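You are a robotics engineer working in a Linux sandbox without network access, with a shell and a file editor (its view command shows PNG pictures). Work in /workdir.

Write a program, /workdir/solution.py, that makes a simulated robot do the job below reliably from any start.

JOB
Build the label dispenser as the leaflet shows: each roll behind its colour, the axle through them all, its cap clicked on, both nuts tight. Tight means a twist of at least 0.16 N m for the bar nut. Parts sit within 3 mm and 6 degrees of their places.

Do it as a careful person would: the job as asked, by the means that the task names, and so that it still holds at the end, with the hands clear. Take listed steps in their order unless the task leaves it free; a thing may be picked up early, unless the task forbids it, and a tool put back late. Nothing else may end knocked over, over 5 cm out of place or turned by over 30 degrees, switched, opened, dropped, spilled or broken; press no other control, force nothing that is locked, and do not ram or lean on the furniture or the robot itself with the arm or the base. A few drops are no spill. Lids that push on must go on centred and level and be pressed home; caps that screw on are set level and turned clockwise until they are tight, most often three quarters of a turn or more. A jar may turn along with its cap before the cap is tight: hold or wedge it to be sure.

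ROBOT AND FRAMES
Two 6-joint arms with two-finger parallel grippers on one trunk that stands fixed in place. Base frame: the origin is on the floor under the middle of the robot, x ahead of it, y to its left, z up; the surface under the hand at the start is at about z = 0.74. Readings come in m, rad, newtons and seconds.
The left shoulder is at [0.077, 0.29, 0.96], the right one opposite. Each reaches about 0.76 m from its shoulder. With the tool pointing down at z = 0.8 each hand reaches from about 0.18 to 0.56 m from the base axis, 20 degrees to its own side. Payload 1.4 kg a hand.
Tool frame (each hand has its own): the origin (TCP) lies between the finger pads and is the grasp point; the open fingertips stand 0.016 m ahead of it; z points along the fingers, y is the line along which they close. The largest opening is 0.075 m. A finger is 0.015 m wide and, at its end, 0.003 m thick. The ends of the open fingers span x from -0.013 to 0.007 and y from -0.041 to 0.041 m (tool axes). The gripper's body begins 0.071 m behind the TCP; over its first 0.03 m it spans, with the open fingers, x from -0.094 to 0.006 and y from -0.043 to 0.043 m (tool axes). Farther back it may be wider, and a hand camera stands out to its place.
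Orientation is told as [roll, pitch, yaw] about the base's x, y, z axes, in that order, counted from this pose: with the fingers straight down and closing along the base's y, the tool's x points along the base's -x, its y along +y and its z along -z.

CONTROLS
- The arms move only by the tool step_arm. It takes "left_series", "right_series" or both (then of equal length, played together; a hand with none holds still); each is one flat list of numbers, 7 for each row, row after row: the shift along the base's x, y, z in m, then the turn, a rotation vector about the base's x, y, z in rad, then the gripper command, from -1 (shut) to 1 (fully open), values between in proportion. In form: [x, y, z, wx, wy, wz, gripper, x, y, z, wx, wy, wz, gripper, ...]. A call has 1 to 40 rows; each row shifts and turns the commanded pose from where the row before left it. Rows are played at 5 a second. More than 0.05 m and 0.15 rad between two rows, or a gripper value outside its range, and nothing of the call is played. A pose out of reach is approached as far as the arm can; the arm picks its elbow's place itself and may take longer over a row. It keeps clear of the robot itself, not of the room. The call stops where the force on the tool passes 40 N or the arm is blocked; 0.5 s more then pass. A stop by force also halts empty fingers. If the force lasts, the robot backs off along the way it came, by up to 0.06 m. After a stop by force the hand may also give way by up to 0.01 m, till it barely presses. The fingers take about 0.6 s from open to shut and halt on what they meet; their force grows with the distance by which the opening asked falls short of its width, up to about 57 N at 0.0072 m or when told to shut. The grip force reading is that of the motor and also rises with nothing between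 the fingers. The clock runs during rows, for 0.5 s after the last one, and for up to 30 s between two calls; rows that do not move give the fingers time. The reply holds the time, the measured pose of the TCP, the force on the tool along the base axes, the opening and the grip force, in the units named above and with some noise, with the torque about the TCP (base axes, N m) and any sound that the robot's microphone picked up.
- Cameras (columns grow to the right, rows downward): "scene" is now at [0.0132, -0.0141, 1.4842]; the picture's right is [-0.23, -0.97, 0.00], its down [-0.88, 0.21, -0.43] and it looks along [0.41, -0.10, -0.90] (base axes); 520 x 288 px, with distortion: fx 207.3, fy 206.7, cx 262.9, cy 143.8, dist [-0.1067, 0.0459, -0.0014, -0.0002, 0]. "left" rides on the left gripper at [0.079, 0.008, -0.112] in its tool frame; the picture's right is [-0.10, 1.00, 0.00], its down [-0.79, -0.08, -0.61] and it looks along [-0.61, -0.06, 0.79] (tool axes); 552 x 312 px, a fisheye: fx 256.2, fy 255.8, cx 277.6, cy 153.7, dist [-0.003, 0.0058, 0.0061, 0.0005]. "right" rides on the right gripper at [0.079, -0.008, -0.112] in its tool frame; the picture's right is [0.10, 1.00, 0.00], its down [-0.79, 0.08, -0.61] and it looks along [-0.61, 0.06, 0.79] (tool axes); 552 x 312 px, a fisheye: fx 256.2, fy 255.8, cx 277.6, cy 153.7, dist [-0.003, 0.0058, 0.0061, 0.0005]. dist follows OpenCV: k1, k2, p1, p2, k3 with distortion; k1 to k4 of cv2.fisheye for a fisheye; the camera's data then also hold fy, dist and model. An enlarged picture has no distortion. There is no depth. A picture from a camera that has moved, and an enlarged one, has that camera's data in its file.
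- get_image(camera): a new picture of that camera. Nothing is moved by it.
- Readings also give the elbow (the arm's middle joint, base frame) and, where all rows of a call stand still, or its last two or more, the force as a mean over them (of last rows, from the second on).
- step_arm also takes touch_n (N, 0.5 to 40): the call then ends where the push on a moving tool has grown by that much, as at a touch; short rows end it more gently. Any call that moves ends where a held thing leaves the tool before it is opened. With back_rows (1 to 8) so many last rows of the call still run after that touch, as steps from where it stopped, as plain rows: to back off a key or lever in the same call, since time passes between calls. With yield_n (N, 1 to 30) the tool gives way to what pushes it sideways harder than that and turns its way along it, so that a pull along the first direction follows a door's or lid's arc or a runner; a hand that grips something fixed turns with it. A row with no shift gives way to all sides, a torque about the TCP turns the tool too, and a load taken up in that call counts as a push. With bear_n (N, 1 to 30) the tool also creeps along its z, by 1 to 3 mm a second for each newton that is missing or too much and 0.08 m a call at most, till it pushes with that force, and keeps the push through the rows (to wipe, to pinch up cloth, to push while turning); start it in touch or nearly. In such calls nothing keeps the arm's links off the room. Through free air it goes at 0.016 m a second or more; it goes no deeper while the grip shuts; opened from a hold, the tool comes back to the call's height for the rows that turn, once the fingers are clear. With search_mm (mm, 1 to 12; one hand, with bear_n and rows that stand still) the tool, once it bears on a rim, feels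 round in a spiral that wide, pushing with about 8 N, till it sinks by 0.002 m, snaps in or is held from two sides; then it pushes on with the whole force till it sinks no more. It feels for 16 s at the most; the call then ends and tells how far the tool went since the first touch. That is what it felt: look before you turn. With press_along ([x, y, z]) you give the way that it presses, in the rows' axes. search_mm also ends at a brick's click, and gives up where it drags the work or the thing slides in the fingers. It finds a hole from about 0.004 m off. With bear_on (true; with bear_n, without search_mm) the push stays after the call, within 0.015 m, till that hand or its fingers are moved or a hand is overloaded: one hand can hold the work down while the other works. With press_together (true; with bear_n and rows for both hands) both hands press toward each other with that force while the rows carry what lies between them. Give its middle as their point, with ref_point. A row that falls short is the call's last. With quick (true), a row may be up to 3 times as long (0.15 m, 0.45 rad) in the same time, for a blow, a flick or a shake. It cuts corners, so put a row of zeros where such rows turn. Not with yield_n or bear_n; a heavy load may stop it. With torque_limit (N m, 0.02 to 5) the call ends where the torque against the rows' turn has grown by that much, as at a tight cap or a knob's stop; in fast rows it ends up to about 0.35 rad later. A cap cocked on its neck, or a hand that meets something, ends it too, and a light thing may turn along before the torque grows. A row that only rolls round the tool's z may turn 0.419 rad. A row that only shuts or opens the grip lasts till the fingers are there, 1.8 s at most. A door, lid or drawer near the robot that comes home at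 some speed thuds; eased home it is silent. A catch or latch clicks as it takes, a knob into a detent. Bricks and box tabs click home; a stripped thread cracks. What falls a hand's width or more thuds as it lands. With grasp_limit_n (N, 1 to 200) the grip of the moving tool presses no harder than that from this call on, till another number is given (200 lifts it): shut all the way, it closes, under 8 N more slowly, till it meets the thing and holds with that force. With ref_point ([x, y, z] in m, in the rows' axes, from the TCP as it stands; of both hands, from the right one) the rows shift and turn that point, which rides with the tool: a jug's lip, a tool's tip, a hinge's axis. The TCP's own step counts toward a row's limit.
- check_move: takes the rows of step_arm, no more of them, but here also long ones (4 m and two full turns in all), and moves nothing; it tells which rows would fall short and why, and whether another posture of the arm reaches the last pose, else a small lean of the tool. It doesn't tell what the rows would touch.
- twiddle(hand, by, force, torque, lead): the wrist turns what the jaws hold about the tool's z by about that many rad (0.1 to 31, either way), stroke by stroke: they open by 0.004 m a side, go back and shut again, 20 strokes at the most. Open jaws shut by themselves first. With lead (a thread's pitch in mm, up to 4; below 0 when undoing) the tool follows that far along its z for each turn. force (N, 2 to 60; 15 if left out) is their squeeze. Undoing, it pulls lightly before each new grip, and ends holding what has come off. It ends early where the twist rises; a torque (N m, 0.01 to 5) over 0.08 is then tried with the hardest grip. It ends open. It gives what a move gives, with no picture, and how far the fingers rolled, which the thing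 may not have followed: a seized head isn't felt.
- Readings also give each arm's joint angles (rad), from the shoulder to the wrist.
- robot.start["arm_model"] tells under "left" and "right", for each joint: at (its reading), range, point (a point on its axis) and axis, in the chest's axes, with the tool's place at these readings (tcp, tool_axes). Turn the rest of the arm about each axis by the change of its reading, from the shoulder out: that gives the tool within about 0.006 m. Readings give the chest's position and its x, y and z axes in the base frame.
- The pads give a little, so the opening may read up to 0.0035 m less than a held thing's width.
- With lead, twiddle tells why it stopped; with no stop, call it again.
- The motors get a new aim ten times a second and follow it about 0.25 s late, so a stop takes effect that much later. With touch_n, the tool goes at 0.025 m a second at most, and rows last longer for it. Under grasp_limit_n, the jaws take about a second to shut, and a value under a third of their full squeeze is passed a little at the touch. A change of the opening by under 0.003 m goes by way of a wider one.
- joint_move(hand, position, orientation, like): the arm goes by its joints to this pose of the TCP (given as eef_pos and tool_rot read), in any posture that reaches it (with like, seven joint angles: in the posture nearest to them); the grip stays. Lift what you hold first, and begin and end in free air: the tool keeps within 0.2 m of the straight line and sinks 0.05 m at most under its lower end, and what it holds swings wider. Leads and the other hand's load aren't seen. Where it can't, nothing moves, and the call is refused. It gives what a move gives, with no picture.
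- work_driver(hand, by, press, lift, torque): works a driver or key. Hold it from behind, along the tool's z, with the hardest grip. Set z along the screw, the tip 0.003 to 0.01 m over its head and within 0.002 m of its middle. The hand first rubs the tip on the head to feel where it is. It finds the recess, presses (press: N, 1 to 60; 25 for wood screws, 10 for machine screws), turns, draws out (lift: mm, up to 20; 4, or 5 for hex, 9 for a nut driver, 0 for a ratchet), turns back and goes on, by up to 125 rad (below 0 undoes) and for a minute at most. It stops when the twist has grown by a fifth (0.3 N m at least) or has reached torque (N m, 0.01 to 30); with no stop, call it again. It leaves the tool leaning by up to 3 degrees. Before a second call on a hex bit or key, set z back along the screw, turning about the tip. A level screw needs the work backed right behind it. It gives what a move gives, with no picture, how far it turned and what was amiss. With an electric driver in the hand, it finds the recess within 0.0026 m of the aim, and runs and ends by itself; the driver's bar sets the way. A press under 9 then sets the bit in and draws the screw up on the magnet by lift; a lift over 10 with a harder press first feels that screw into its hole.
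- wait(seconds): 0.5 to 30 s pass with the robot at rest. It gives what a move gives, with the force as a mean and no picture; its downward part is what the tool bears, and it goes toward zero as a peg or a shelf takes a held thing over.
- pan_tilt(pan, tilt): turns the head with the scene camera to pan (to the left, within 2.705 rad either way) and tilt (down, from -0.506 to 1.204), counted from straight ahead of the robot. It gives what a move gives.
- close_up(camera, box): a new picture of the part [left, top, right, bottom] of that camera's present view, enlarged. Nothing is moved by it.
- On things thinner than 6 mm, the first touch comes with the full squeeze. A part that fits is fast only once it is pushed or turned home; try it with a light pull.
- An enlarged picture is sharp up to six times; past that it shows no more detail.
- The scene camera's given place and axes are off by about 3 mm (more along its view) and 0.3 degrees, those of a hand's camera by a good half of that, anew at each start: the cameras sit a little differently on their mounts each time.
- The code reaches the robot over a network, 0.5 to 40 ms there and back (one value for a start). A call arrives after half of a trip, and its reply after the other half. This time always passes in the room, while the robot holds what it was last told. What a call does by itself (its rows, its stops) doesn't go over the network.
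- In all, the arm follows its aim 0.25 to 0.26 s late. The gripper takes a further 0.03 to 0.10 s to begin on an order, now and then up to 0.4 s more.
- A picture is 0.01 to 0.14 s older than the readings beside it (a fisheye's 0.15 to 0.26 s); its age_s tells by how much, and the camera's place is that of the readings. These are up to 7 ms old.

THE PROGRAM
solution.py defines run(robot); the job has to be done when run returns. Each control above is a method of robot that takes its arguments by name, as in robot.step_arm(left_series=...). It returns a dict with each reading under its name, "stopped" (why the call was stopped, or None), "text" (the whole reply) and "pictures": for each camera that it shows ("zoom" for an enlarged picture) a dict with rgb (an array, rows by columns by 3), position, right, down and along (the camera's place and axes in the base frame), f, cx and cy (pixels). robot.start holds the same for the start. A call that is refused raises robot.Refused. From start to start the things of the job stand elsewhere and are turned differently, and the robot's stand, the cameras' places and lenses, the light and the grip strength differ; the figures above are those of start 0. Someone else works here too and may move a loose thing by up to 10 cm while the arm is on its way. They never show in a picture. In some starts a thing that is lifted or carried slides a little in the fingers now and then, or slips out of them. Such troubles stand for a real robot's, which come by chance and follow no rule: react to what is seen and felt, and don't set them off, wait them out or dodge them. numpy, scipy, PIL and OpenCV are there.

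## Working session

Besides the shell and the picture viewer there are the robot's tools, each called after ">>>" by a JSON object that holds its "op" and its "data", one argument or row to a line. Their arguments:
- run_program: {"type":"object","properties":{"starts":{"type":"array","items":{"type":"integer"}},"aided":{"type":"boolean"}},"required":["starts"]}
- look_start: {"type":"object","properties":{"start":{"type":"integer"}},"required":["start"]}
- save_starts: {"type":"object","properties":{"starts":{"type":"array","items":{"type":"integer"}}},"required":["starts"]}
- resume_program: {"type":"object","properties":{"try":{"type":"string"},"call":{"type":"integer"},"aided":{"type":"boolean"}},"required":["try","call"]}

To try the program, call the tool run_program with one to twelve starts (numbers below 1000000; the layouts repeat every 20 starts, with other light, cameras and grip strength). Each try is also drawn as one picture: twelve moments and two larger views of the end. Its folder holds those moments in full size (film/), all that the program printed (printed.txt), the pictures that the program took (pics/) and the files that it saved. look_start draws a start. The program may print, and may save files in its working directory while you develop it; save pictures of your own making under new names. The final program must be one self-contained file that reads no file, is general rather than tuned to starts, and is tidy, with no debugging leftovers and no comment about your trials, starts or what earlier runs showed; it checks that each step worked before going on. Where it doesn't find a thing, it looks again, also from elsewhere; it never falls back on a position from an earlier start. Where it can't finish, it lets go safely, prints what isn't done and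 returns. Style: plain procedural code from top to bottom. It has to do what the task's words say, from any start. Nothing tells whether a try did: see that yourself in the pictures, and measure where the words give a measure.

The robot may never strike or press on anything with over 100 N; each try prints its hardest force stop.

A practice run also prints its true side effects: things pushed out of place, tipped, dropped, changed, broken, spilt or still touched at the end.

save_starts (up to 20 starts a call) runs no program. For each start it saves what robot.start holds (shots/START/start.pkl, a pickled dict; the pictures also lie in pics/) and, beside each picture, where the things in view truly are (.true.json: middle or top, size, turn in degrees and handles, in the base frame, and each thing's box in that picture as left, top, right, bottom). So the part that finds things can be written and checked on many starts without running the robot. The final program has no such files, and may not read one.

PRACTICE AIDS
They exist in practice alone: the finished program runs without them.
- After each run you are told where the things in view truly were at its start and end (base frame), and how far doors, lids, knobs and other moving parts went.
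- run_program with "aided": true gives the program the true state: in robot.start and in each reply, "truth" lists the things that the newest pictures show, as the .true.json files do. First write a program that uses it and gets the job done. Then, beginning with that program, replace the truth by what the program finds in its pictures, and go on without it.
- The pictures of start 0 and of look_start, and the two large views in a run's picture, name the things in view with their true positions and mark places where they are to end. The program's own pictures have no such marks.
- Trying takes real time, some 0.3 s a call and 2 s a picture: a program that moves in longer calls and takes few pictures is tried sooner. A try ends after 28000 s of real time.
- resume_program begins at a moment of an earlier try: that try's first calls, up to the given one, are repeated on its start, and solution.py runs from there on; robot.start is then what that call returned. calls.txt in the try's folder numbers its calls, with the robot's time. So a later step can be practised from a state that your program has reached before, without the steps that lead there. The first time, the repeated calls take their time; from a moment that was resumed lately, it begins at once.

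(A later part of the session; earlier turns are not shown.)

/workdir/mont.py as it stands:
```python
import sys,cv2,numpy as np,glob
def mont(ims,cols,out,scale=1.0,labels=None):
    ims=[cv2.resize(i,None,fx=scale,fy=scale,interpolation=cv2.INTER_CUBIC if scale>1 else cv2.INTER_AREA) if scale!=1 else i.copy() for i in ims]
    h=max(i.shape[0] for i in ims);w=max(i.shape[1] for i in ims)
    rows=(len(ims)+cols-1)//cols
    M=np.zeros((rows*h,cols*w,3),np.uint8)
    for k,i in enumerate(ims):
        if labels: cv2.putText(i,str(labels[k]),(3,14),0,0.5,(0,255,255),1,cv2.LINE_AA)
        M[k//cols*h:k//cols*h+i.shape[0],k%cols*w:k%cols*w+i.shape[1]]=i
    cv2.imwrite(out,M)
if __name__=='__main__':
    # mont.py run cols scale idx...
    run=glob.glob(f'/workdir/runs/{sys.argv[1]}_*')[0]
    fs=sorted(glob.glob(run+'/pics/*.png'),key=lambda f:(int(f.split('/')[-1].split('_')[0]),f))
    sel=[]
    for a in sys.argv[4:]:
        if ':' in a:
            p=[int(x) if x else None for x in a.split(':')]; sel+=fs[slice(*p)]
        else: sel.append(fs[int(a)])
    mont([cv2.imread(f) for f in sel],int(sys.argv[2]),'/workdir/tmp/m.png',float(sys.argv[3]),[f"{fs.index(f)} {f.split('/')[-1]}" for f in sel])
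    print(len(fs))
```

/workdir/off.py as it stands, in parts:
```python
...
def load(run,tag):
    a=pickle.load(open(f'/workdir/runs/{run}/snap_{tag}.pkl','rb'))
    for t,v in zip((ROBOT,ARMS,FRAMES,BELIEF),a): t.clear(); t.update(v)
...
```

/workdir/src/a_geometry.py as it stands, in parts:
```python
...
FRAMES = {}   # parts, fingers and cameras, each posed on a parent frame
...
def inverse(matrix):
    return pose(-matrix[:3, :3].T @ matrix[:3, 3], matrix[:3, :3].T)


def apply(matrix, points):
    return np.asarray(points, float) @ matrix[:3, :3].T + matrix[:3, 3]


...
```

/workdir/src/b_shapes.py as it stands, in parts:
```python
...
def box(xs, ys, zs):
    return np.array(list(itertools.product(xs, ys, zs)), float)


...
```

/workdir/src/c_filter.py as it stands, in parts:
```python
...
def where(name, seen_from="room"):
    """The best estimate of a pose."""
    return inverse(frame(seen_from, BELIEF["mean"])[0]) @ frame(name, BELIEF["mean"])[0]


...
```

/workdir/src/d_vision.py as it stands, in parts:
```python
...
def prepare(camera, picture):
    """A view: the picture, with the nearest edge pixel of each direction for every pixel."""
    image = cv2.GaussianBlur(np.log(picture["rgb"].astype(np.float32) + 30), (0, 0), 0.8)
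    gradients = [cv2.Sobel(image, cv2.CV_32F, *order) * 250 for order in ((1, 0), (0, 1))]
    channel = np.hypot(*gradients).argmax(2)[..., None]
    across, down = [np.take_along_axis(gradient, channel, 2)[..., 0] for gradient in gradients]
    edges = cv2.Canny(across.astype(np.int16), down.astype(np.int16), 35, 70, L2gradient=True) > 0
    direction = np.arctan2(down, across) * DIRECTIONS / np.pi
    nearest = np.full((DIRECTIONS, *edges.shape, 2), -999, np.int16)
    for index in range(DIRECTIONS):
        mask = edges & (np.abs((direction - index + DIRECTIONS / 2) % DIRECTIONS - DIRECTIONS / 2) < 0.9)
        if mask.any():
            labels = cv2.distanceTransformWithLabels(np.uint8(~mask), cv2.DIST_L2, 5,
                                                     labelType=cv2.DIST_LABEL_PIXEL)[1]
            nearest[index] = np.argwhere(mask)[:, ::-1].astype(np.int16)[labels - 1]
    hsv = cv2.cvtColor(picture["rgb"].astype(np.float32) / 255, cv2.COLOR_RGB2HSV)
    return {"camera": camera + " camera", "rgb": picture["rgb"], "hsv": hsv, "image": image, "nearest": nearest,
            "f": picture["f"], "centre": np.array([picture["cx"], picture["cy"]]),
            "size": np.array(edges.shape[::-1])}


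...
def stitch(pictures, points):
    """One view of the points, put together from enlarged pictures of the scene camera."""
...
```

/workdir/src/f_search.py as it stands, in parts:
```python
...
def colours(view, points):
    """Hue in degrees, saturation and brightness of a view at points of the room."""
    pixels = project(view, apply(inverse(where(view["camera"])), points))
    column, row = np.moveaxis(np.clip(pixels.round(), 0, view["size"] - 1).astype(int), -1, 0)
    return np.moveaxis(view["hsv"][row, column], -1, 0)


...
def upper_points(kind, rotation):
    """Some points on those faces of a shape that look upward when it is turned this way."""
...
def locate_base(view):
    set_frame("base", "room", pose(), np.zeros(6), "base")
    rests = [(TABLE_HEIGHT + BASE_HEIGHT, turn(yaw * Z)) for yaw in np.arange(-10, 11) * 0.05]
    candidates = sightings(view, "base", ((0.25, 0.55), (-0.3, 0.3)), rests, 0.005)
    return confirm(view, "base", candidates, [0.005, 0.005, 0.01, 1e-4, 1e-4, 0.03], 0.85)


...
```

```bash
cd /workdir && cat src/h_handling.py src/j_assembly.py
```

```text
# ---------------------------------------------------------------- travelling and looking

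def hang(hand, rotation):
    """How far the hand, with what it holds, reaches below its tool point when turned this way."""
    names = [name for name, entry in FRAMES.items() if entry["parent"] == hand]
    points = apply(inverse(where(hand)), np.vstack([corners_of(name) for name in names]))
    return -(points @ rotation[2]).min()


def lifted(hand, goal):
    """The pose over a goal in which the hand clears everything on the table."""
    height = where("base")[2, 3] + TRAVEL_HEIGHT + hang(hand, goal[:3, :3])
    return shifted(goal, max(height - goal[2, 3], 0) * Z)


def rise(hand):
    height = lifted(hand, where(hand))[2, 3] - where(hand)[2, 3]
    if height > 0.005:
        shift_hand(hand, height * Z, 0.015)


def travel(hand, goal):
    """Takes the hand up and across to the travelling height over a goal, the other one out of the way."""
    other = OTHER[hand]
    rise(hand)
    way = np.linspace(where(hand)[:3, 3], lifted(hand, goal)[:3, 3], 10)
    if not ARMS[other]["holds"] and np.linalg.norm(way - where(other)[:3, 3], axis=1).min() < 0.24:
        rise(other)
        move(other, PARK[other], 0.035)
    move(hand, lifted(hand, goal), 0.025 if ARMS[hand]["holds"] else 0.035)


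def viewpoint(hand, target, distance, heading, slope):
    """A pose within reach from which the hand's camera sees a point, about in the direction given."""
    mount, options = FRAMES[hand + " camera"]["local"], []
    for swing, steeper in itertools.product(np.arange(-5, 6) * 0.3, (0, -0.25, 0.25)):
        direction = turn((heading + swing) * Z) @ turn((slope + steeper) * Y) @ X
        for yaw, aside in itertools.product(np.arange(-4, 5) * 0.4, (0, -0.5, 0.5)):
            sight = downward(yaw) @ mount[:3, :3] @ (aside, -0.28, 1)
            lean = shortest_turn(sight, direction)
            rotation = turn(lean) @ downward(yaw)
            goal = pose(target - distance * direction - rotation @ mount[:3, 3], rotation)
            options.append((abs(swing) + abs(steeper) + 0.5 * abs(aside) + 0.7 * lean @ lean, goal, goal))
    goal = easiest(hand, options)[1]
    if goal is None:
        raise Trouble(f"the {hand} camera cannot be brought into place")
    return lifted(hand, goal)


def observe(camera, *names, near=None, margin=0.012):
    """Takes one enlarged picture and fits parts to it; tells whether the first of them was found."""
    view = look(camera, corners_of(names[0]) if near is None else near, margin)
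    return [fit(name, [view]) for name in names][0]


def calibrate(hand):
    """Finds the arm's errors by looking at the base, and the camera's by looking at the fingers."""
    for heading, distance in ((0, 0.29), (1.2, 0.24), (-1.2, 0.24)):
        travel(hand, viewpoint(hand, where("base")[:3, 3], distance, heading, 1.1))
        if not observe(hand, "base"):
            raise Trouble(f"the {hand} camera does not find the base")
    tips = apply(where(hand), box((0,), (-0.045, 0.045), (-0.03, 0.016)))
    observe(hand, hand + " finger -1", hand + " finger 1", near=tips, margin=0.004)


def watch(hand):
    """Brings an idle hand's camera to its own side of the base, to look along the row of slots."""
    goal = viewpoint(hand, apply(where("base"), 0.04 * Z), 0.43, 1.5 if hand == "right" else -1.5, 0.45)
    if np.linalg.norm(difference(goal, where(hand))[:3]) > 0.02:
        ARMS[hand]["opening"] = MAX_OPENING
        travel(hand, goal)
        observe(hand, "base", margin=0.005)


def steer(hand, goal, check, tolerance, tries=4):
    """Looks and corrects till the tool is at the pose that goal() gives; returns the miss."""
    for attempt in range(tries + 1):
        check()
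        error = difference(goal(), where(hand))
        miss = max(np.linalg.norm(error[:2]), abs(error[2]) / 2, 0.04 * np.linalg.norm(error[3:]))
        if miss < tolerance or attempt == tries:
            return miss
        nudge(hand, goal())


# ---------------------------------------------------------------- picking and placing

def take(name, plan):
    """Grips a part as planned."""
    hand = plan["hand"]
    symmetry = inverse(where(name)) @ plan["start"]

    def over(height):
        return shifted(where(name) @ symmetry @ plan["grip"], height * Z)

    def check():
        if not observe(hand, name):
            FRAMES[name]["lost"] = True
            raise Trouble(f"the {name} is not where it was")

    ARMS[hand]["opening"] = min(plan["width"] + CLEARANCE, MAX_OPENING)
    travel(hand, over(0))
    loosen(name, [0.002, 0.002, 0.0005, 0.01, 0.01, 0.03])
    check()
    move(hand, over(0.03), 0.02)
    steer(hand, lambda: over(0.03), check, 0.003)
    nudge(hand, over(0), 0.01)
    steer(hand, lambda: over(0), lambda: observe(hand, name), 0.0015, 2)
    set_frame(name, "room", where(name) @ symmetry, np.zeros(6))
    grasp(hand, name, plan["width"])


def tool_for(hand, seat, height=0.0):
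    """The tool pose that puts the held part at a height over a seat on the base."""
    return where("base") @ shifted(seat, height * Z) @ where(hand, ARMS[hand]["holds"])


def allow_slide(hand, shift):
    """Allows for the held part having slid and turned between the pads."""
    name = ARMS[hand]["holds"]
    across, closing, along, point = where(hand, name)[:3].T
    modes = shift * np.array([np.r_[across, 0, 0, 0], np.r_[along, 0, 0, 0],
                              40 * np.r_[np.cross(point, closing), closing]])
    BELIEF["cov"][np.ix_(FRAMES[name]["states"], FRAMES[name]["states"])] += modes.T @ modes


def check_hold(hand, seat, thorough=False):
    """Finds the seat and the held part anew; in doubt, with the cameras of both hands."""
    name = ARMS[hand]["holds"]
    around = apply(where("base"), seat[:3, 3] * (1, 1, 0) + box((-0.07, 0.045), (-0.05, 0.05), (0,)))
    view = look(hand, np.vstack([around, corners_of(name)]), 0.003)
    fit("base", [view])
    if thorough or not fit(name, [view], 0.65):
        allow_slide(hand, 0.003)
        if not fit(name, [view, look(OTHER[hand], corners_of(name), 0.015)]):
            raise Trouble(f"the {name} is not seen between the fingers")


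def height_over(name, seat):
    return where(name, "base")[2, 3] - seat[2, 3]


def feel_along(hand, direction, distance, give, step=0.004):
    """Moves till the hand lags its command by the give; tells the lag, or 0 if the way was free."""
    ends = [reading_for(hand, shifted(where(hand), length * direction))[0] for length in (0, 0.02)]
    direction = unit(ends[1][:3, 3] - ends[0][:3, 3])
    start, lag = ARMS[hand]["read"][:3, 3], 0.0
    while lag < give:
        before = ARMS[hand]["read"][:3, 3]
        if (before - start) @ direction > distance - 0.001:
            return 0.0
        length = min(step, distance - (before - start) @ direction + 0.002)
        shift_hand(hand, length * direction, 0.003)
        lag = max(0.0, 0.9 * lag + length - (ARMS[hand]["read"][:3, 3] - before) @ direction)
    return lag


def place(hand, seat, entry):
    """Sets the held part on a seat of the base, steering it in from the height of the entry."""
    name = ARMS[hand]["holds"]
    travel(hand, tool_for(hand, seat))
    watch(OTHER[hand])
    for aside in (0, 0, 0.001, -0.001):
        aim = shifted(seat, aside * Y)
        check_hold(hand, seat, thorough=True)
        move(hand, tool_for(hand, aim, entry + 0.007), 0.02)
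        steer(hand, lambda: tool_for(hand, aim, entry + 0.003), lambda: check_hold(hand, seat), 0.0008, 3)
        lag = 0.0
        if entry > 0.03:
            lag = feel_along(hand, -Z, entry - 0.02, 0.0055, 0.006)
            if not lag:
                steer(hand, lambda: tool_for(hand, aim, 0.02), lambda: check_hold(hand, seat), 0.0015, 1)
        lag = lag or feel_along(hand, -Z, height_over(name, seat) + 0.006, 0.0055)
        check_hold(hand, seat)
        if height_over(name, seat) < 0.004:
            shift_hand(hand, max(lag - 0.002, 0) * Z)
            return
        shift_hand(hand, (entry + 0.025 - height_over(name, seat) + lag) * Z)
    raise Trouble(f"the {name} does not go into its seat")


# ---------------------------------------------------------------- the steps of the leaflet

BAR_TOP = WASHER_HEIGHT + BAR_HEIGHT
BAR_SEAT = pose((STUD_X, 0, BAR_TOP - BAR_HEIGHT / 2))
STUDS = {"left": pose((STUD_X, STUD_Y, BAR_TOP)), "right": pose((STUD_X, -STUD_Y, BAR_TOP))}
SLOTS = [pose((0, index * SLOT_PITCH, AXLE_HEIGHT)) for index in range(3, -4, -1)]
CRADLES = [shifted(slot, -SLOT_PITCH / 2 * Y) for slot in SLOTS[:-1]]
AXLE_SEAT = shifted(SLOTS[-1], (AXLE_HALF - KNOB_LENGTH - PLATE_HALF) * Y)
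ENTRY = {"bar": STUD_HEIGHT - WASHER_HEIGHT, "nut": 0.003, "plate": SLOT_DEPTH, "cap": 0.002,
         "roll": PLATE_RADIUS + ROLL_RADIUS}
KNOB_GRIP = tip_at((0, KNOB_LENGTH - AXLE_HALF - 0.008, -0.004), downward(np.pi / 2, -0.75))
NUT_START = 0.0065   # height over the bar at which a nut rests on the stud's thread
NUT_GRIP_FORCE, NUT_TORQUE = 42, 0.22


def free(seats):
    """The seats that no part takes up."""
    places = [where(name, "base")[:3, 3] for name, entry in FRAMES.items()
              if entry["kind"] in ("plate", "roll", "nut", "cap") and not entry["lost"]]
    return [seat for seat in seats if np.linalg.norm(np.array(places) - seat[:3, 3], axis=1).min() > 0.012]


def leave(hand):
    """Lets the held part go, lifts the hand and looks where the part has come to rest."""
    name = ARMS[hand]["holds"]
    let_go(hand)
    rise(hand)
    view = look(hand, corners_of(name), 0.04)
    fit("base", [view])
    if not fit(name, [view]):
        FRAMES[name]["lost"] = True
        raise Trouble(f"the {name} is not where it was put")


def fetch(name, seat, relays=(), grips=None, hands=HANDS, onward=0.0):
    """Picks a part up with a grip that suits its seat; tells the hand and the seat as it is to be taken."""
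    kind = FRAMES[name]["kind"]
    for _ in range(3):
        plan = plan_route(name, seat, free(relays), grips or GRIPS[kind], hands, onward)
        take(name, plan)
        rise(plan["hand"])
        end = inverse(where("base")) @ plan["end"]
        if "relay" not in plan:
            return plan["hand"], end
        place(plan["hand"], end, ENTRY[kind])
        leave(plan["hand"])
    raise Trouble(f"the {name} gets no nearer to its place")


def sits(name, seat, tolerance=0.003):
    """Whether a part is at a seat, with its axis the right way."""
    now, axis = where(name, "base"), 2 if FRAMES[name]["kind"] in ("nut", "cap") else 1
    along = abs(now[:3, axis] @ seat[:3, axis]) > np.cos(np.radians(6))
    return not FRAMES[name]["lost"] and along and np.linalg.norm(now[:3, 3] - seat[:3, 3]) < tolerance


def put_in(name, seat, relays=()):
    """Sets the bar, a plate or a roll in its place."""
    hand, end = fetch(name, seat, relays)
    place(hand, end, ENTRY[FRAMES[name]["kind"]])
    leave(hand)
    if not sits(name, seat, 0.004):
        raise Trouble(f"the {name} does not sit right")
    set_frame(name, "base", end, [0.0005, 0.001, 0.0005, 0.02, 0.005, 0.01])


def screw_on(name, hand):
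    """Sets a nut on the stud of a hand's side and turns it clockwise, stroke by stroke, till it is tight."""
    stud, grip = STUDS[hand], GRIPS["nut"][0][1]

    def tool(yaw, height):
        return where("base") @ stud @ pose(height * Z, turn(yaw * Z)) @ grip

    def check():
        view = look(hand, apply(where("base"), stud[:3, 3]), 0.06)
        fit("base", [view])
        if not fit(name, [view]):
            FRAMES[name]["lost"] = True
            raise Trouble(f"the {name} has left its stud")

    yaws = [yaw for yaw in np.arange(3, -3, -0.13) if reading_for(hand, tool(yaw, 0))[2] > 0.2]
    if len(yaws) < 8:
        raise Trouble(f"the {hand} hand cannot turn the {name}")
    relays = [shifted(stud, (y - stud[1, 3]) * Y) for y in (0, 0.04, -0.04, 0.08, -0.08)]
    fetch(name, shifted(stud, NUT_START * Z), relays, GRIPS["nut"][:1], [hand])
    place(hand, stud @ pose(NUT_START * Z, turn(yaws[2] * Z)), ENTRY["nut"])
    height, stroke = NUT_START, np.array(yaws[2:])
    release(hand, "base")
    for _ in range(30):
        heights = height + (stroke - stroke[0]) / (2 * np.pi) * NUT_PITCH
        stopped = follow(hand, map(tool, stroke, heights), torque_limit=NUT_TORQUE, grasp_limit_n=NUT_GRIP_FORCE)
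        twist = ROBOT["last"][hand + "_moment"][2]
        set_opening(hand, 0.036)
        set_frame(name, "base", shifted(stud, heights[-1] * Z), [0.0003, 0.0003, 0.001, 0.02, 0.02, 0.001])
        check()
        height = height_over(name, stud)
        log("STROKE", stopped, twist, height, pm(inverse(stud) @ where(name, "base")))
        if stopped and height < 0.0015:
            rise(hand)
            return
        stroke = np.array(yaws)
        now = np.argmin([np.linalg.norm(difference(tool(yaw, height), where(hand))[3:]) for yaw in yaws])
        nudge(hand, tool(yaws[now], height))
        follow(hand, [tool(yaw, height) for yaw in yaws[now::-1]])
        steer(hand, lambda: tool(yaws[0], height), check, 0.001, 2)
        set_opening(hand, 0, grasp_limit_n=NUT_GRIP_FORCE)
    raise Trouble(f"the {name} does not get tight")


def check_axle(*cameras):
    """Finds the base and the held axle anew."""
    points = np.vstack([apply(where("base"), box((BASE_FRONT, BASE_BACK), (-BASE_HALF, -0.09), (0,))),
                        apply(where("axle"), [(0, -AXLE_HALF, 0), (0, 0, 0)])])
    views = [look(camera, points) for camera in cameras]
    for camera, view in zip(cameras, views):
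        if camera in HANDS:
            fit("base", [view])
    allow_slide("right", 0.0005)
    if not fit("axle", views):
        raise Trouble("the axle is not seen between the fingers")


def in_line(y):
    """The axle's pose when it lies along the plates' holes with its middle at y."""
    rotation = where("axle", "base")[:3, :3]
    return pose((0, y, AXLE_HEIGHT), turn(shortest_turn(rotation[:, 1], Y)) @ rotation)


def feed_axle(end):
    """Slides the held axle on to a place, keeping the hand in line so that the axle does not bind."""
    along = where("base")[:3, 1]
    for _ in range(12):
        now = where("axle", "base")[1, 3]
        tr()
        if now > end - 0.0012:
            return
        nudge("right", tool_for("right", in_line(now)))
        lag = feel_along("right", along, min(end - now, 0.034), 0.007, 0.007)
        if lag:
            shift_hand("right", -(lag + 0.008) * along)
        check_axle("right", "scene")
    raise Trouble("the axle does not slide through")


def start_axle():
    """Feeds the axle in from the right by its shaft, till it rests in the plates by itself."""
    before = shifted(SLOTS[-1], -(AXLE_HALF + 0.008) * Y)
    seat = fetch("axle", before, hands=["right"], onward=0.135)[1]
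    travel("right", tool_for("right", seat))
    travel("left", viewpoint("left", apply(where("base"), (0, -0.15, AXLE_HEIGHT)), 0.33, -0.5, 0.5))
    observe("left", "base")
    move("right", tool_for("right", shifted(seat, -0.008 * Y), 0.004), 0.02)
    steer("right", lambda: tool_for("right", seat), lambda: check_axle("right", "left"), 0.001)
    travel("left", PARK["left"])
    feed_axle(before[1, 3] + 0.135)
    let_go("right")
    rise("right")


def finish_axle():
    """Grips the axle's knob and slides it home; the hand stays on the knob."""
    set_frame("axle", "base", pose((0, where("axle", "base")[1, 3], AXLE_HEIGHT)), [0.001, 0.002, 0.001, 0.01, 0, 0.01])
    onward = AXLE_SEAT[1, 3] - where("axle", "base")[1, 3]
    start = hold_at("right", "axle", [where("axle")], KNOB_GRIP, 0.03, PARK["right"], onward)[1]
    if start is None:
        raise Trouble("the right hand does not reach the axle's knob")
    take("axle", {"hand": "right", "grip": KNOB_GRIP, "width": 0.024, "start": start})
    check_axle("right", "scene")
    feed_axle(AXLE_SEAT[1, 3])
```

```bash
cd /workdir && cat src/dev.py exp9.py exp11.py exp12.py t2.py t10.py off.py
```

```text
# ---- development hooks
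import time as _time, pickle as _pickle, os as _os
np.set_printoptions(precision=2, suppress=True, linewidth=200)
_LOG = open('log.txt', 'w')
_T0 = _time.time()
_N = {'calls': 0, 'fit': 0}
def log(*a):
    print(*a, file=_LOG, flush=True)
def mm(v):
    v = np.asarray(v, float)
    return np.r_[v[:3] * 1e3, np.degrees(v[3:])].round(2)
def pm(T):
    return mm(difference(T, pose()))
class _Counted:
    def __init__(s, robot): s._r = robot; s.start = robot.start; s.Refused = robot.Refused
    def __getattr__(s, k):
        f = getattr(s._r, k)
        def g(**kw):
            r = f(**kw); _N['calls'] += 1
            if 'truth' in r: ROBOT['truth'] = r['truth']
            if k not in ('close_up', 'get_image'):
                h = kw.get('hand') or ('left' if 'left_series' in kw else 'right')
                extra = [l for l in r['text'].split('\n') if not l.startswith(('t:', 'left_', 'right_', 'chest', 'head pan', 'left joints', 'right joints'))]
                n = len(kw.get(h + '_series', [])) // 7
                tot = np.reshape(kw.get(h + '_series', [0] * 7), (-1, 7)).sum(0)
                log(f"#{_N['calls']} t={r.get('t')} {k} {h} n={n} d={mm(tot[:6])}", {a: b for a, b in kw.items() if 'series' not in a and a != 'hand'} or '', 'p', r.get(h + '_eef_pos'), 'F', r.get(h + '_wrist_force'), 'M', r.get(h + '_moment'), 'gap', r.get(h + '_finger_gap'), ' | '.join(extra))
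            return r
        return g
_set_up = set_up
def set_up(robot):
    _set_up(_Counted(robot))
_fit = fit
def overlay(view, name, poses, col, im):
    px = expected_edges(view, name, poses)[0]
    for u, v in px: cv2.circle(im, (int(u * 16), int(v * 16)), 14, col, -1, cv2.LINE_AA, 4)
    return im
def fit(name, views, *a, **k):
    before = all_poses(BELIEF['mean']); FRAMES[name].pop('match', None); t0 = _time.time()
    ok = _fit(name, views, *a, **k)
    after = all_poses(BELIEF['mean']); _N['fit'] += 1
    m = FRAMES[name].get('match', {})
    c = views[0]['camera']
    d = difference(before[c] @ inverse(after[c]) @ after[name], before[name])
    log(f"   fit{_N['fit']} {name} {[v['camera'][0] for v in views]} {'ok' if ok else 'FAIL'}", ' '.join(f'{b:.3g}' for b in m.values()), 'moved', mm(d).round(1))
    _os.makedirs('fits', exist_ok=True)
    for i, v in enumerate(views):
        im = np.ascontiguousarray(v['rgb'][..., ::-1])
        overlay(v, name, after, (0, 255, 0) if ok else (0, 0, 255), im)
        cv2.imwrite(f"fits/{_N['fit']:04d}_{i}.jpg", im)
    return ok
def snap(tag):
    ROBOT['ncalls'] = _N['calls']
    _pickle.dump(({k: v for k, v in ROBOT.items() if k != 'robot'}, ARMS, FRAMES, BELIEF), open(f'snap_{tag}.pkl', 'wb'))
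    log('SNAP', tag, 'call', _N['calls'], 'wall', round(_time.time() - _T0), 'cpu', round(_time.process_time()))
def restore(robot, path):
    a, b, c, d = _pickle.load(open(path, 'rb'))
    for t, v in ((ROBOT, a), (ARMS, b), (FRAMES, c), (BELIEF, d)):
        t.clear(); t.update(v)
    ROBOT['robot'] = _Counted(robot)
    for e in FRAMES.values(): e.setdefault('lost', False)
    _N['calls'] = ROBOT.get('ncalls', 0)
def truth_parts(robot):
    T = robot.start['truth']
    bar = [t for t in T if t['name'] == 'guide bar'][0]['centre']
    O = np.array([bar[0] - 0.137, bar[1], 0.771])
    set_frame('base', 'room', pose(O), [0.003, 0.003, 0.003, 1e-4, 1e-4, 0.01], 'base')
    n = 0
    for t in sorted(T, key=lambda t: t['centre'][1]):
        c = np.array(t['centre']) - O; s = [0.002, 0.002, 0.001, 0.01, 0.01, 0.01]
        if t['name'] in ('divider', 'end plate'):
            n += 1; set_frame(f'plate {n}', 'base', pose(c + 0.008 * Z), s, 'plate'); FRAMES[f'plate {n}']['dark'] = t['name'] == 'end plate'
        elif 'roll' in t['name']: set_frame(t['name'].split()[0] + ' roll', 'base', pose(c), s, 'roll')
        else:
            k = {'axle': 'axle', 'guide bar': 'bar', 'axle cap': 'cap'}[t['name']]; set_frame(k, 'base', pose(c), s, k)


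KEEP = []
def keepv(tag, v):
    KEEP.append((tag, {k: v[k] for k in ('rgb', 'f', 'centre', 'camera')}, all_poses(BELIEF['mean']), {h: ARMS[h]['gap'] for h in HANDS}))
    _pickle.dump(KEEP, open('keep.pkl', 'wb'))


_nudge = nudge
def nudge(hand, goal, *a, **k):
    return _nudge(hand, goal, *a, **k)
def _wrap(fn):
    def g(*a, **k):
        t = _time.time()
        def sh(x): return pm(x) if isinstance(x, np.ndarray) and x.shape == (4, 4) else x if isinstance(x, (str, float, int)) else '.'
        log('>>', fn.__name__, *[sh(x) for x in a])
        r = fn(*a, **k)
        if fn.__name__ == 'plan_route': log('   plan', r['hand'], round(r['cost'], 2), 'relay' in r, 'from', pm(r['start'] @ r['grip'] @ pose(rotation=TOOL_DOWN)), 'to', pm(r['end'] @ r['grip'] @ pose(rotation=TOOL_DOWN)), round(_time.time() - t, 1))
        if fn.__name__ in ('feel_along', 'steer'): log('  ', fn.__name__, '->', round(r * 1e3, 2))
        return r
    return g
for _f in ('plan_route', 'take', 'feed_axle', 'place', 'feel_along', 'steer', 'leave', 'put_in', 'screw_on', 'watch'):
    if _f in globals(): globals()[_f] = _wrap(globals()[_f])
_check_hold = check_hold
def check_hold(hand, seat, *a, **k):
    _check_hold(hand, seat, *a, **k)
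    log('      at', mm(difference(where(ARMS[hand]['holds'], 'base'), seat)))
_sits = sits
def sits(name, seat, *a):
    r = _sits(name, seat, *a); log('   sits', name, r, mm(difference(where(name, 'base'), seat))); return r

def tr(pic=True):
    if 'truth' not in ROBOT and 'truth' not in ROBOT['robot'].start: return
    if pic: ROBOT['robot'].get_image(camera='scene')
    T = ROBOT['truth']; y0 = ROBOT.get('y0', 0.0)
    def row(sel, off):
        out = []
        for t in sorted(T, key=lambda t: -t['centre'][1]):
            if sel(t['name']):
                y = (t['centre'][1] - y0) * 1e3
                out.append(f"{(y - off + 17) % 34 - 17:+.0f}/{(t['centre'][2] * 1e3) % 100:.0f}/{t['tilt']}")
        return ' '.join(out)
    log('   TRUE plates', row(lambda n: n in ('divider', 'end plate'), 0), ' rolls', row(lambda n: 'roll' in n, 17), [(t['name'], t['centre'], t['tilt']) for t in T if 'axle' in t['name']])
    if 'axle' in FRAMES: log('      est axle', pm(where('axle', 'base')))


def run(robot):
    restore(robot,'/workdir/runs/010_start3/snap_cal.pkl'); _N['calls']=28
    set_frame('leaflet','base',pose(),np.zeros(6),'leaflet')
    for n,p in(('nut 1',(0.1168,0.2747,-0.022)),('nut 2',(0.1092,0.327,-0.022))):
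        set_frame(n,'room',where('base')@pose(p),[0.003,0.003,0.002,0.02,0.02,0.001],'nut')
    put_in('bar',BAR_SEAT); snap('bar')
    screw_on('nut 1','left'); snap('nut1')
    screw_on('nut 2','right'); snap('nut2')
    for name,k in(('plate 2',6),('plate 5',0),('plate 1',5),('plate 3',4),('plate 4',3),('plate 6',2),('plate 7',1)):
        put_in(name,SLOTS[k],SLOTS); snap(name.replace(' ',''))
    for i,c in enumerate('red orange yellow green blue purple'.split()):
        put_in(c+' roll',CRADLES[i],CRADLES); snap(c)


def run(robot):
    restore(robot,'/workdir/runs/019_start3/snap_purple.pkl')
    tr()
    start_axle(); snap('half'); tr()
    finish_axle(); snap('knob'); tr()
    keepv('end',look('scene',corners_of('base'),0.01)); keepv('end',look('right',corners_of('base'),0.01))


CAP_SEAT = shifted(AXLE_SEAT, (AXLE_HALF + 0.005 - CAP_HALF) * Y) @ ALONG_Y
def check_cap():
    points = np.vstack([apply(where("base"), box((BASE_FRONT, BASE_BACK), (BASE_HALF, 0.09), (0,))), corners_of("cap")])
    views = [look(camera, points) for camera in ("left","scene")]
    fit("base", views[:1])
    allow_slide("left", 0.001)
    if not fit("cap", views): raise Trouble("cap not seen")
    log('   cap at', mm(difference(where('cap','base'),SEAT[0])))
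SEAT=[0]
def both(l,r):
    reply = ROBOT["robot"].step_arm(**rows_for('left',[np.r_[l,0,0,0],np.zeros(6)]),**rows_for('right',[np.r_[r,0,0,0],np.zeros(6)]))
    note_readings(reply)
    log('    right',reply['right_eef_pos'],reply['right_wrist_force'],[k for k in reply if not k.startswith(('left','right'))])
def run(robot):
    restore(robot,'/workdir/runs/020_start3/snap_knob.pkl')
    seat=fetch('cap',CAP_SEAT,hands=['left'])[1]; SEAT[0]=seat
    before=shifted(seat,0.021*Y)
    travel('left',tool_for('left',before)); check_cap()
    move('left',tool_for('left',shifted(before,0.006*Y),0.004),0.02)
    steer('left',lambda: tool_for('left',before),check_cap,0.001)
    tr(); snap('before')
    y=where('base')[:3,1]
    lag=feel_along('left',-y,0.021,0.004,0.003)
    check_cap(); tr()
    for i in range(10):
        both(-0.002*y,0.002*y); tr()
        if 'click' in ROBOT['last']['text'].lower(): break
    check_cap(); snap('pressed')
    keepv('end',look('scene',corners_of('base'),0.01)); keepv('end',look('left',corners_of('cap'),0.03))
    for j in range(i+1): both(0.002*y,-0.002*y)
    tr()
    let_go('left'); let_go('right'); rise('left'); rise('right'); tr()
    keepv('end',look('scene',corners_of('base'),0.01)); keepv('end',look('left',corners_of('cap'),0.03))
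exec(open('off.py').read())
for s in (3,6,8,15,1,13):
    load(f'010_start{s}','parked'); k=pickle.load(open(f'runs/010_start{s}/keep.pkl','rb'))
    for e in FRAMES.values(): e['lost']=False
    T={n:(FRAMES[n]['kind'],where(n),FRAMES[n].get('dark')) for n in FRAMES if FRAMES[n]['kind'] in('base','bar','axle','plate','roll','cap')}
    for n in T: del FRAMES[n]
    v=stitch([dict(rgb=t['rgb'],f=t['f'],cx=t['centre'][0],cy=t['centre'][1]) for t in k['tiles']],box(*WORKSPACE,(0.74,0.82)))
    t0=time.time()
    print(s,v['size'],'base',locate_base(v),round(FRAMES['base']['share'],2),mm(difference(where('base'),T['base'][1])),round(time.time()-t0,1))
    set_frame('leaflet','base',pose(),np.zeros(6),'leaflet')
    for kind,names in KIT.items():
        for n in names: set_frame(n,'room',pose(),np.zeros(6),kind); FRAMES[n]['lost']=True
    print('  labels',read_labels(v),[round(FRAMES[n]['hue']) for n in ROLLS])
    for kind,names in KIT.items():
        t0=time.time(); out=[]
        for n in names:
            ok=locate(v,n)
            d=min([(np.linalg.norm(where(n,'base')[:3,3]-(inverse(T['base'][1])@T[m][1])[:3,3]),m+('D' if T[m][2] else '')) for m in T if T[m][0]==kind] or [(0,'')])
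            cs=colour_scores(v,n,where(n)[:3,:3],where(n)[None,:3,3])[0]
            out.append(f"{'' if ok else 'FAIL'} {FRAMES[n].get('share',0):.2f} {d[0]*1e3:.1f} {d[1].replace('plate ','p').replace(' roll','')}"+f" c{cs:.2f}"+(f" {pm(where(n,'base'))[:3]}" if kind=='nut' else ''))
        print('  ',kind,round(time.time()-t0,1),' |'.join(out))
exec(open('off.py').read())
ims=[]
for s in (3,):
    load(f'010_start{s}','parked'); k=pickle.load(open(f'runs/010_start{s}/keep.pkl','rb'))
    for e in FRAMES.values(): e['lost']=False
    T={n:(FRAMES[n]['kind'],where(n),FRAMES[n].get('dark')) for n in FRAMES if FRAMES[n]['kind'] in('base','bar','axle','plate','roll','cap')}
    for n in T: del FRAMES[n]
    v=stitch([dict(rgb=t['rgb'],f=t['f'],cx=t['centre'][0],cy=t['centre'][1]) for t in k['tiles']],box(*WORKSPACE,(0.74,0.82)))
    locate_base(v)
    set_frame('leaflet','base',pose(),np.zeros(6),'leaflet')
    for kind,names in KIT.items():
        for n in names: set_frame(n,'room',pose(),np.zeros(6),kind); FRAMES[n]['lost']=True
    read_labels(v)
    for names in KIT.values():
        for n in names: locate(v,n)
    print(s,pm(where('axle','base')),pm(inverse(T['base'][1])@T['axle'][1]))
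    im=np.ascontiguousarray(v['rgb'][...,::-1])
    for u,w in project(v,apply(inverse(where('scene camera')),corners_of('axle'))): cv2.circle(im,(int(u),int(w)),1,(0,255,0),-1)
    ims.append(im)
mont(ims,1,'tmp/m.png',1.0,['3'])
# offline harness: load library + snapshot + tiles
import pickle,glob,sys,time,os
import numpy as np
for p in sorted(glob.glob('/workdir/src/[a-z]_*.py')): exec(open(p).read())
from mont import mont
np.set_printoptions(precision=2,suppress=True,linewidth=200)
def log(*a): print(*a)
def mm(v):
    v=np.asarray(v,float); return np.r_[v[:3]*1e3,np.degrees(v[3:])].round(2)
def pm(T): return mm(difference(T,pose()))
def load(run,tag):
    a=pickle.load(open(f'/workdir/runs/{run}/snap_{tag}.pkl','rb'))
    for t,v in zip((ROBOT,ARMS,FRAMES,BELIEF),a): t.clear(); t.update(v)
def asview(v): return prepare(v['camera'].split()[0],dict(rgb=v['rgb'],f=v['f'],cx=v['centre'][0],cy=v['centre'][1]))
```

```bash
cd /workdir && cat > t11.py <<'EOF'
exec(open('off.py').read())
ims=[]
for s in (3,6,8,15,1,13):
    load(f'010_start{s}','parked'); k=pickle.load(open(f'runs/010_start{s}/keep.pkl','rb'))
    for e in FRAMES.values(): e['lost']=False
    T={n:(FRAMES[n]['kind'],where(n),FRAMES[n].get('dark')) for n in FRAMES if FRAMES[n]['kind'] in('base','bar','axle','plate','roll','cap')}
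    for n in T: del FRAMES[n]
    v=stitch([dict(rgb=t['rgb'],f=t['f'],cx=t['centre'][0],cy=t['centre'][1]) for t in k['tiles']],box(*WORKSPACE,(0.74,0.82)))
    locate_base(v)
    off=where('base')@inverse(T['base'][1])
    A=off@T['axle'][1]
    def med(P): return np.median(colours(v,P),axis=1).round(2)
    ys=np.linspace(-0.09,0.1,20)
    print(s,'shaft',med(apply(A,np.c_[0*ys,ys,0*ys+0.005])),'knob',med(apply(A,[(0,-0.112,0.012),(0.002,-0.11,0.012),(-0.002,-0.114,0.012)])),
      'flanks',med(apply(A,np.c_[0*ys+0.012,ys,0*ys])),med(apply(A,np.c_[0*ys-0.012,ys,0*ys])),
      'mat',med(apply(where('base'),np.c_[0*ys-0.094,ys-0.26,0*ys])), 'base',med(apply(where('base'),np.c_[0*ys-0.04,ys,0*ys])))
    print('    plates',[tuple(med(apply(off@T[n][1],upper_points('plate',np.eye(3))))[1:]) for n in T if T[n][0]=='plate'].__repr__().replace('np.float32',''), 'bar', med(apply(off@T['bar'][1],upper_points('bar',np.eye(3)))))
    ims.append(np.ascontiguousarray(v['rgb'][...,::-1]))
mont(ims,2,'tmp/m.png',0.55,list('3 6 8 15 1 13'.split()))
EOF
python t11.py
```

```text
3 shaft [30.    0.09  0.35] knob [330.     0.04   0.24] flanks [124.14   0.18   0.35] [120.     0.25   0.16] mat [126.67   0.2    0.39] base [38.33  0.16  0.85]
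    plates [((0.07), (0.89)), ((0.06), (0.21)), ((0.07), (0.87)), ((0.07), (0.84)), ((0.05), (0.19)), ((0.08), (0.8)), ((0.08), (0.78))] bar [23.25  0.06  0.58]
6 shaft [40.62  0.16  0.4 ] knob [20.    0.07  0.18] flanks [112.38   0.21   0.35] [99.09  0.24  0.2 ] mat [111.59   0.23   0.39] base [41.74  0.21  0.82]
    plates [((0.09), (0.98)), ((0.14), (0.28)), ((0.1), (0.96)), ((0.1), (0.95)), ((0.14), (0.25)), ((0.11), (0.93)), ((0.13), (0.9))] bar [41.15  0.12  0.57]
8 shaft [30.    0.13  0.52] knob [12.    0.08  0.25] flanks [112.5    0.19   0.42] [104.32   0.22   0.19] mat [114.39   0.2    0.43] base [37.42  0.17  0.99]
    plates [((0.05), (1.0)), ((0.1), (0.3)), ((0.06), (1.0)), ((0.07), (0.99)), ((0.11), (0.27)), ((0.08), (0.98)), ((0.1), (0.95))] bar [25.9   0.12  0.72]
15 shaft [40.    0.12  0.52] knob [30.    0.05  0.28] flanks [120.     0.19   0.47] [109.09   0.2    0.24] mat [120.     0.2    0.49] base [53.08  0.09  1.  ]
    plates [((0.02), (1.0)), ((0.08), (0.28)), ((0.04), (0.98)), ((0.03), (0.99)), ((0.06), (0.28)), ((0.02), (1.0)), ((0.04), (1.0))] bar [39.28  0.1   0.74]
1 shaft [85.    0.01  0.48] knob [225.     0.06   0.22] flanks [142.11   0.21   0.35] [140.     0.23   0.24] mat [142.3    0.23   0.4 ] base [46.34  0.09  0.89]
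    plates [((0.02), (0.97)), ((0.06), (0.31)), ((0.02), (0.96)), ((0.02), (0.97)), ((0.06), (0.28)), ((0.02), (0.95)), ((0.02), (0.96))] bar [225.     0.01   0.58]
13 shaft [54.96  0.09  0.57] knob [60.    0.04  0.27] flanks [120.     0.2    0.47] [112.25   0.22   0.29] mat [122.26   0.22   0.47] base [60.    0.11  1.  ]
    plates [((0.0), (1.0)), ((0.08), (0.34)), ((0.01), (1.0)), ((0.05), (0.99)), ((0.08), (0.25)), ((0.08), (0.95)), ((0.1), (0.93))] bar [51.96  0.07  0.73]
```

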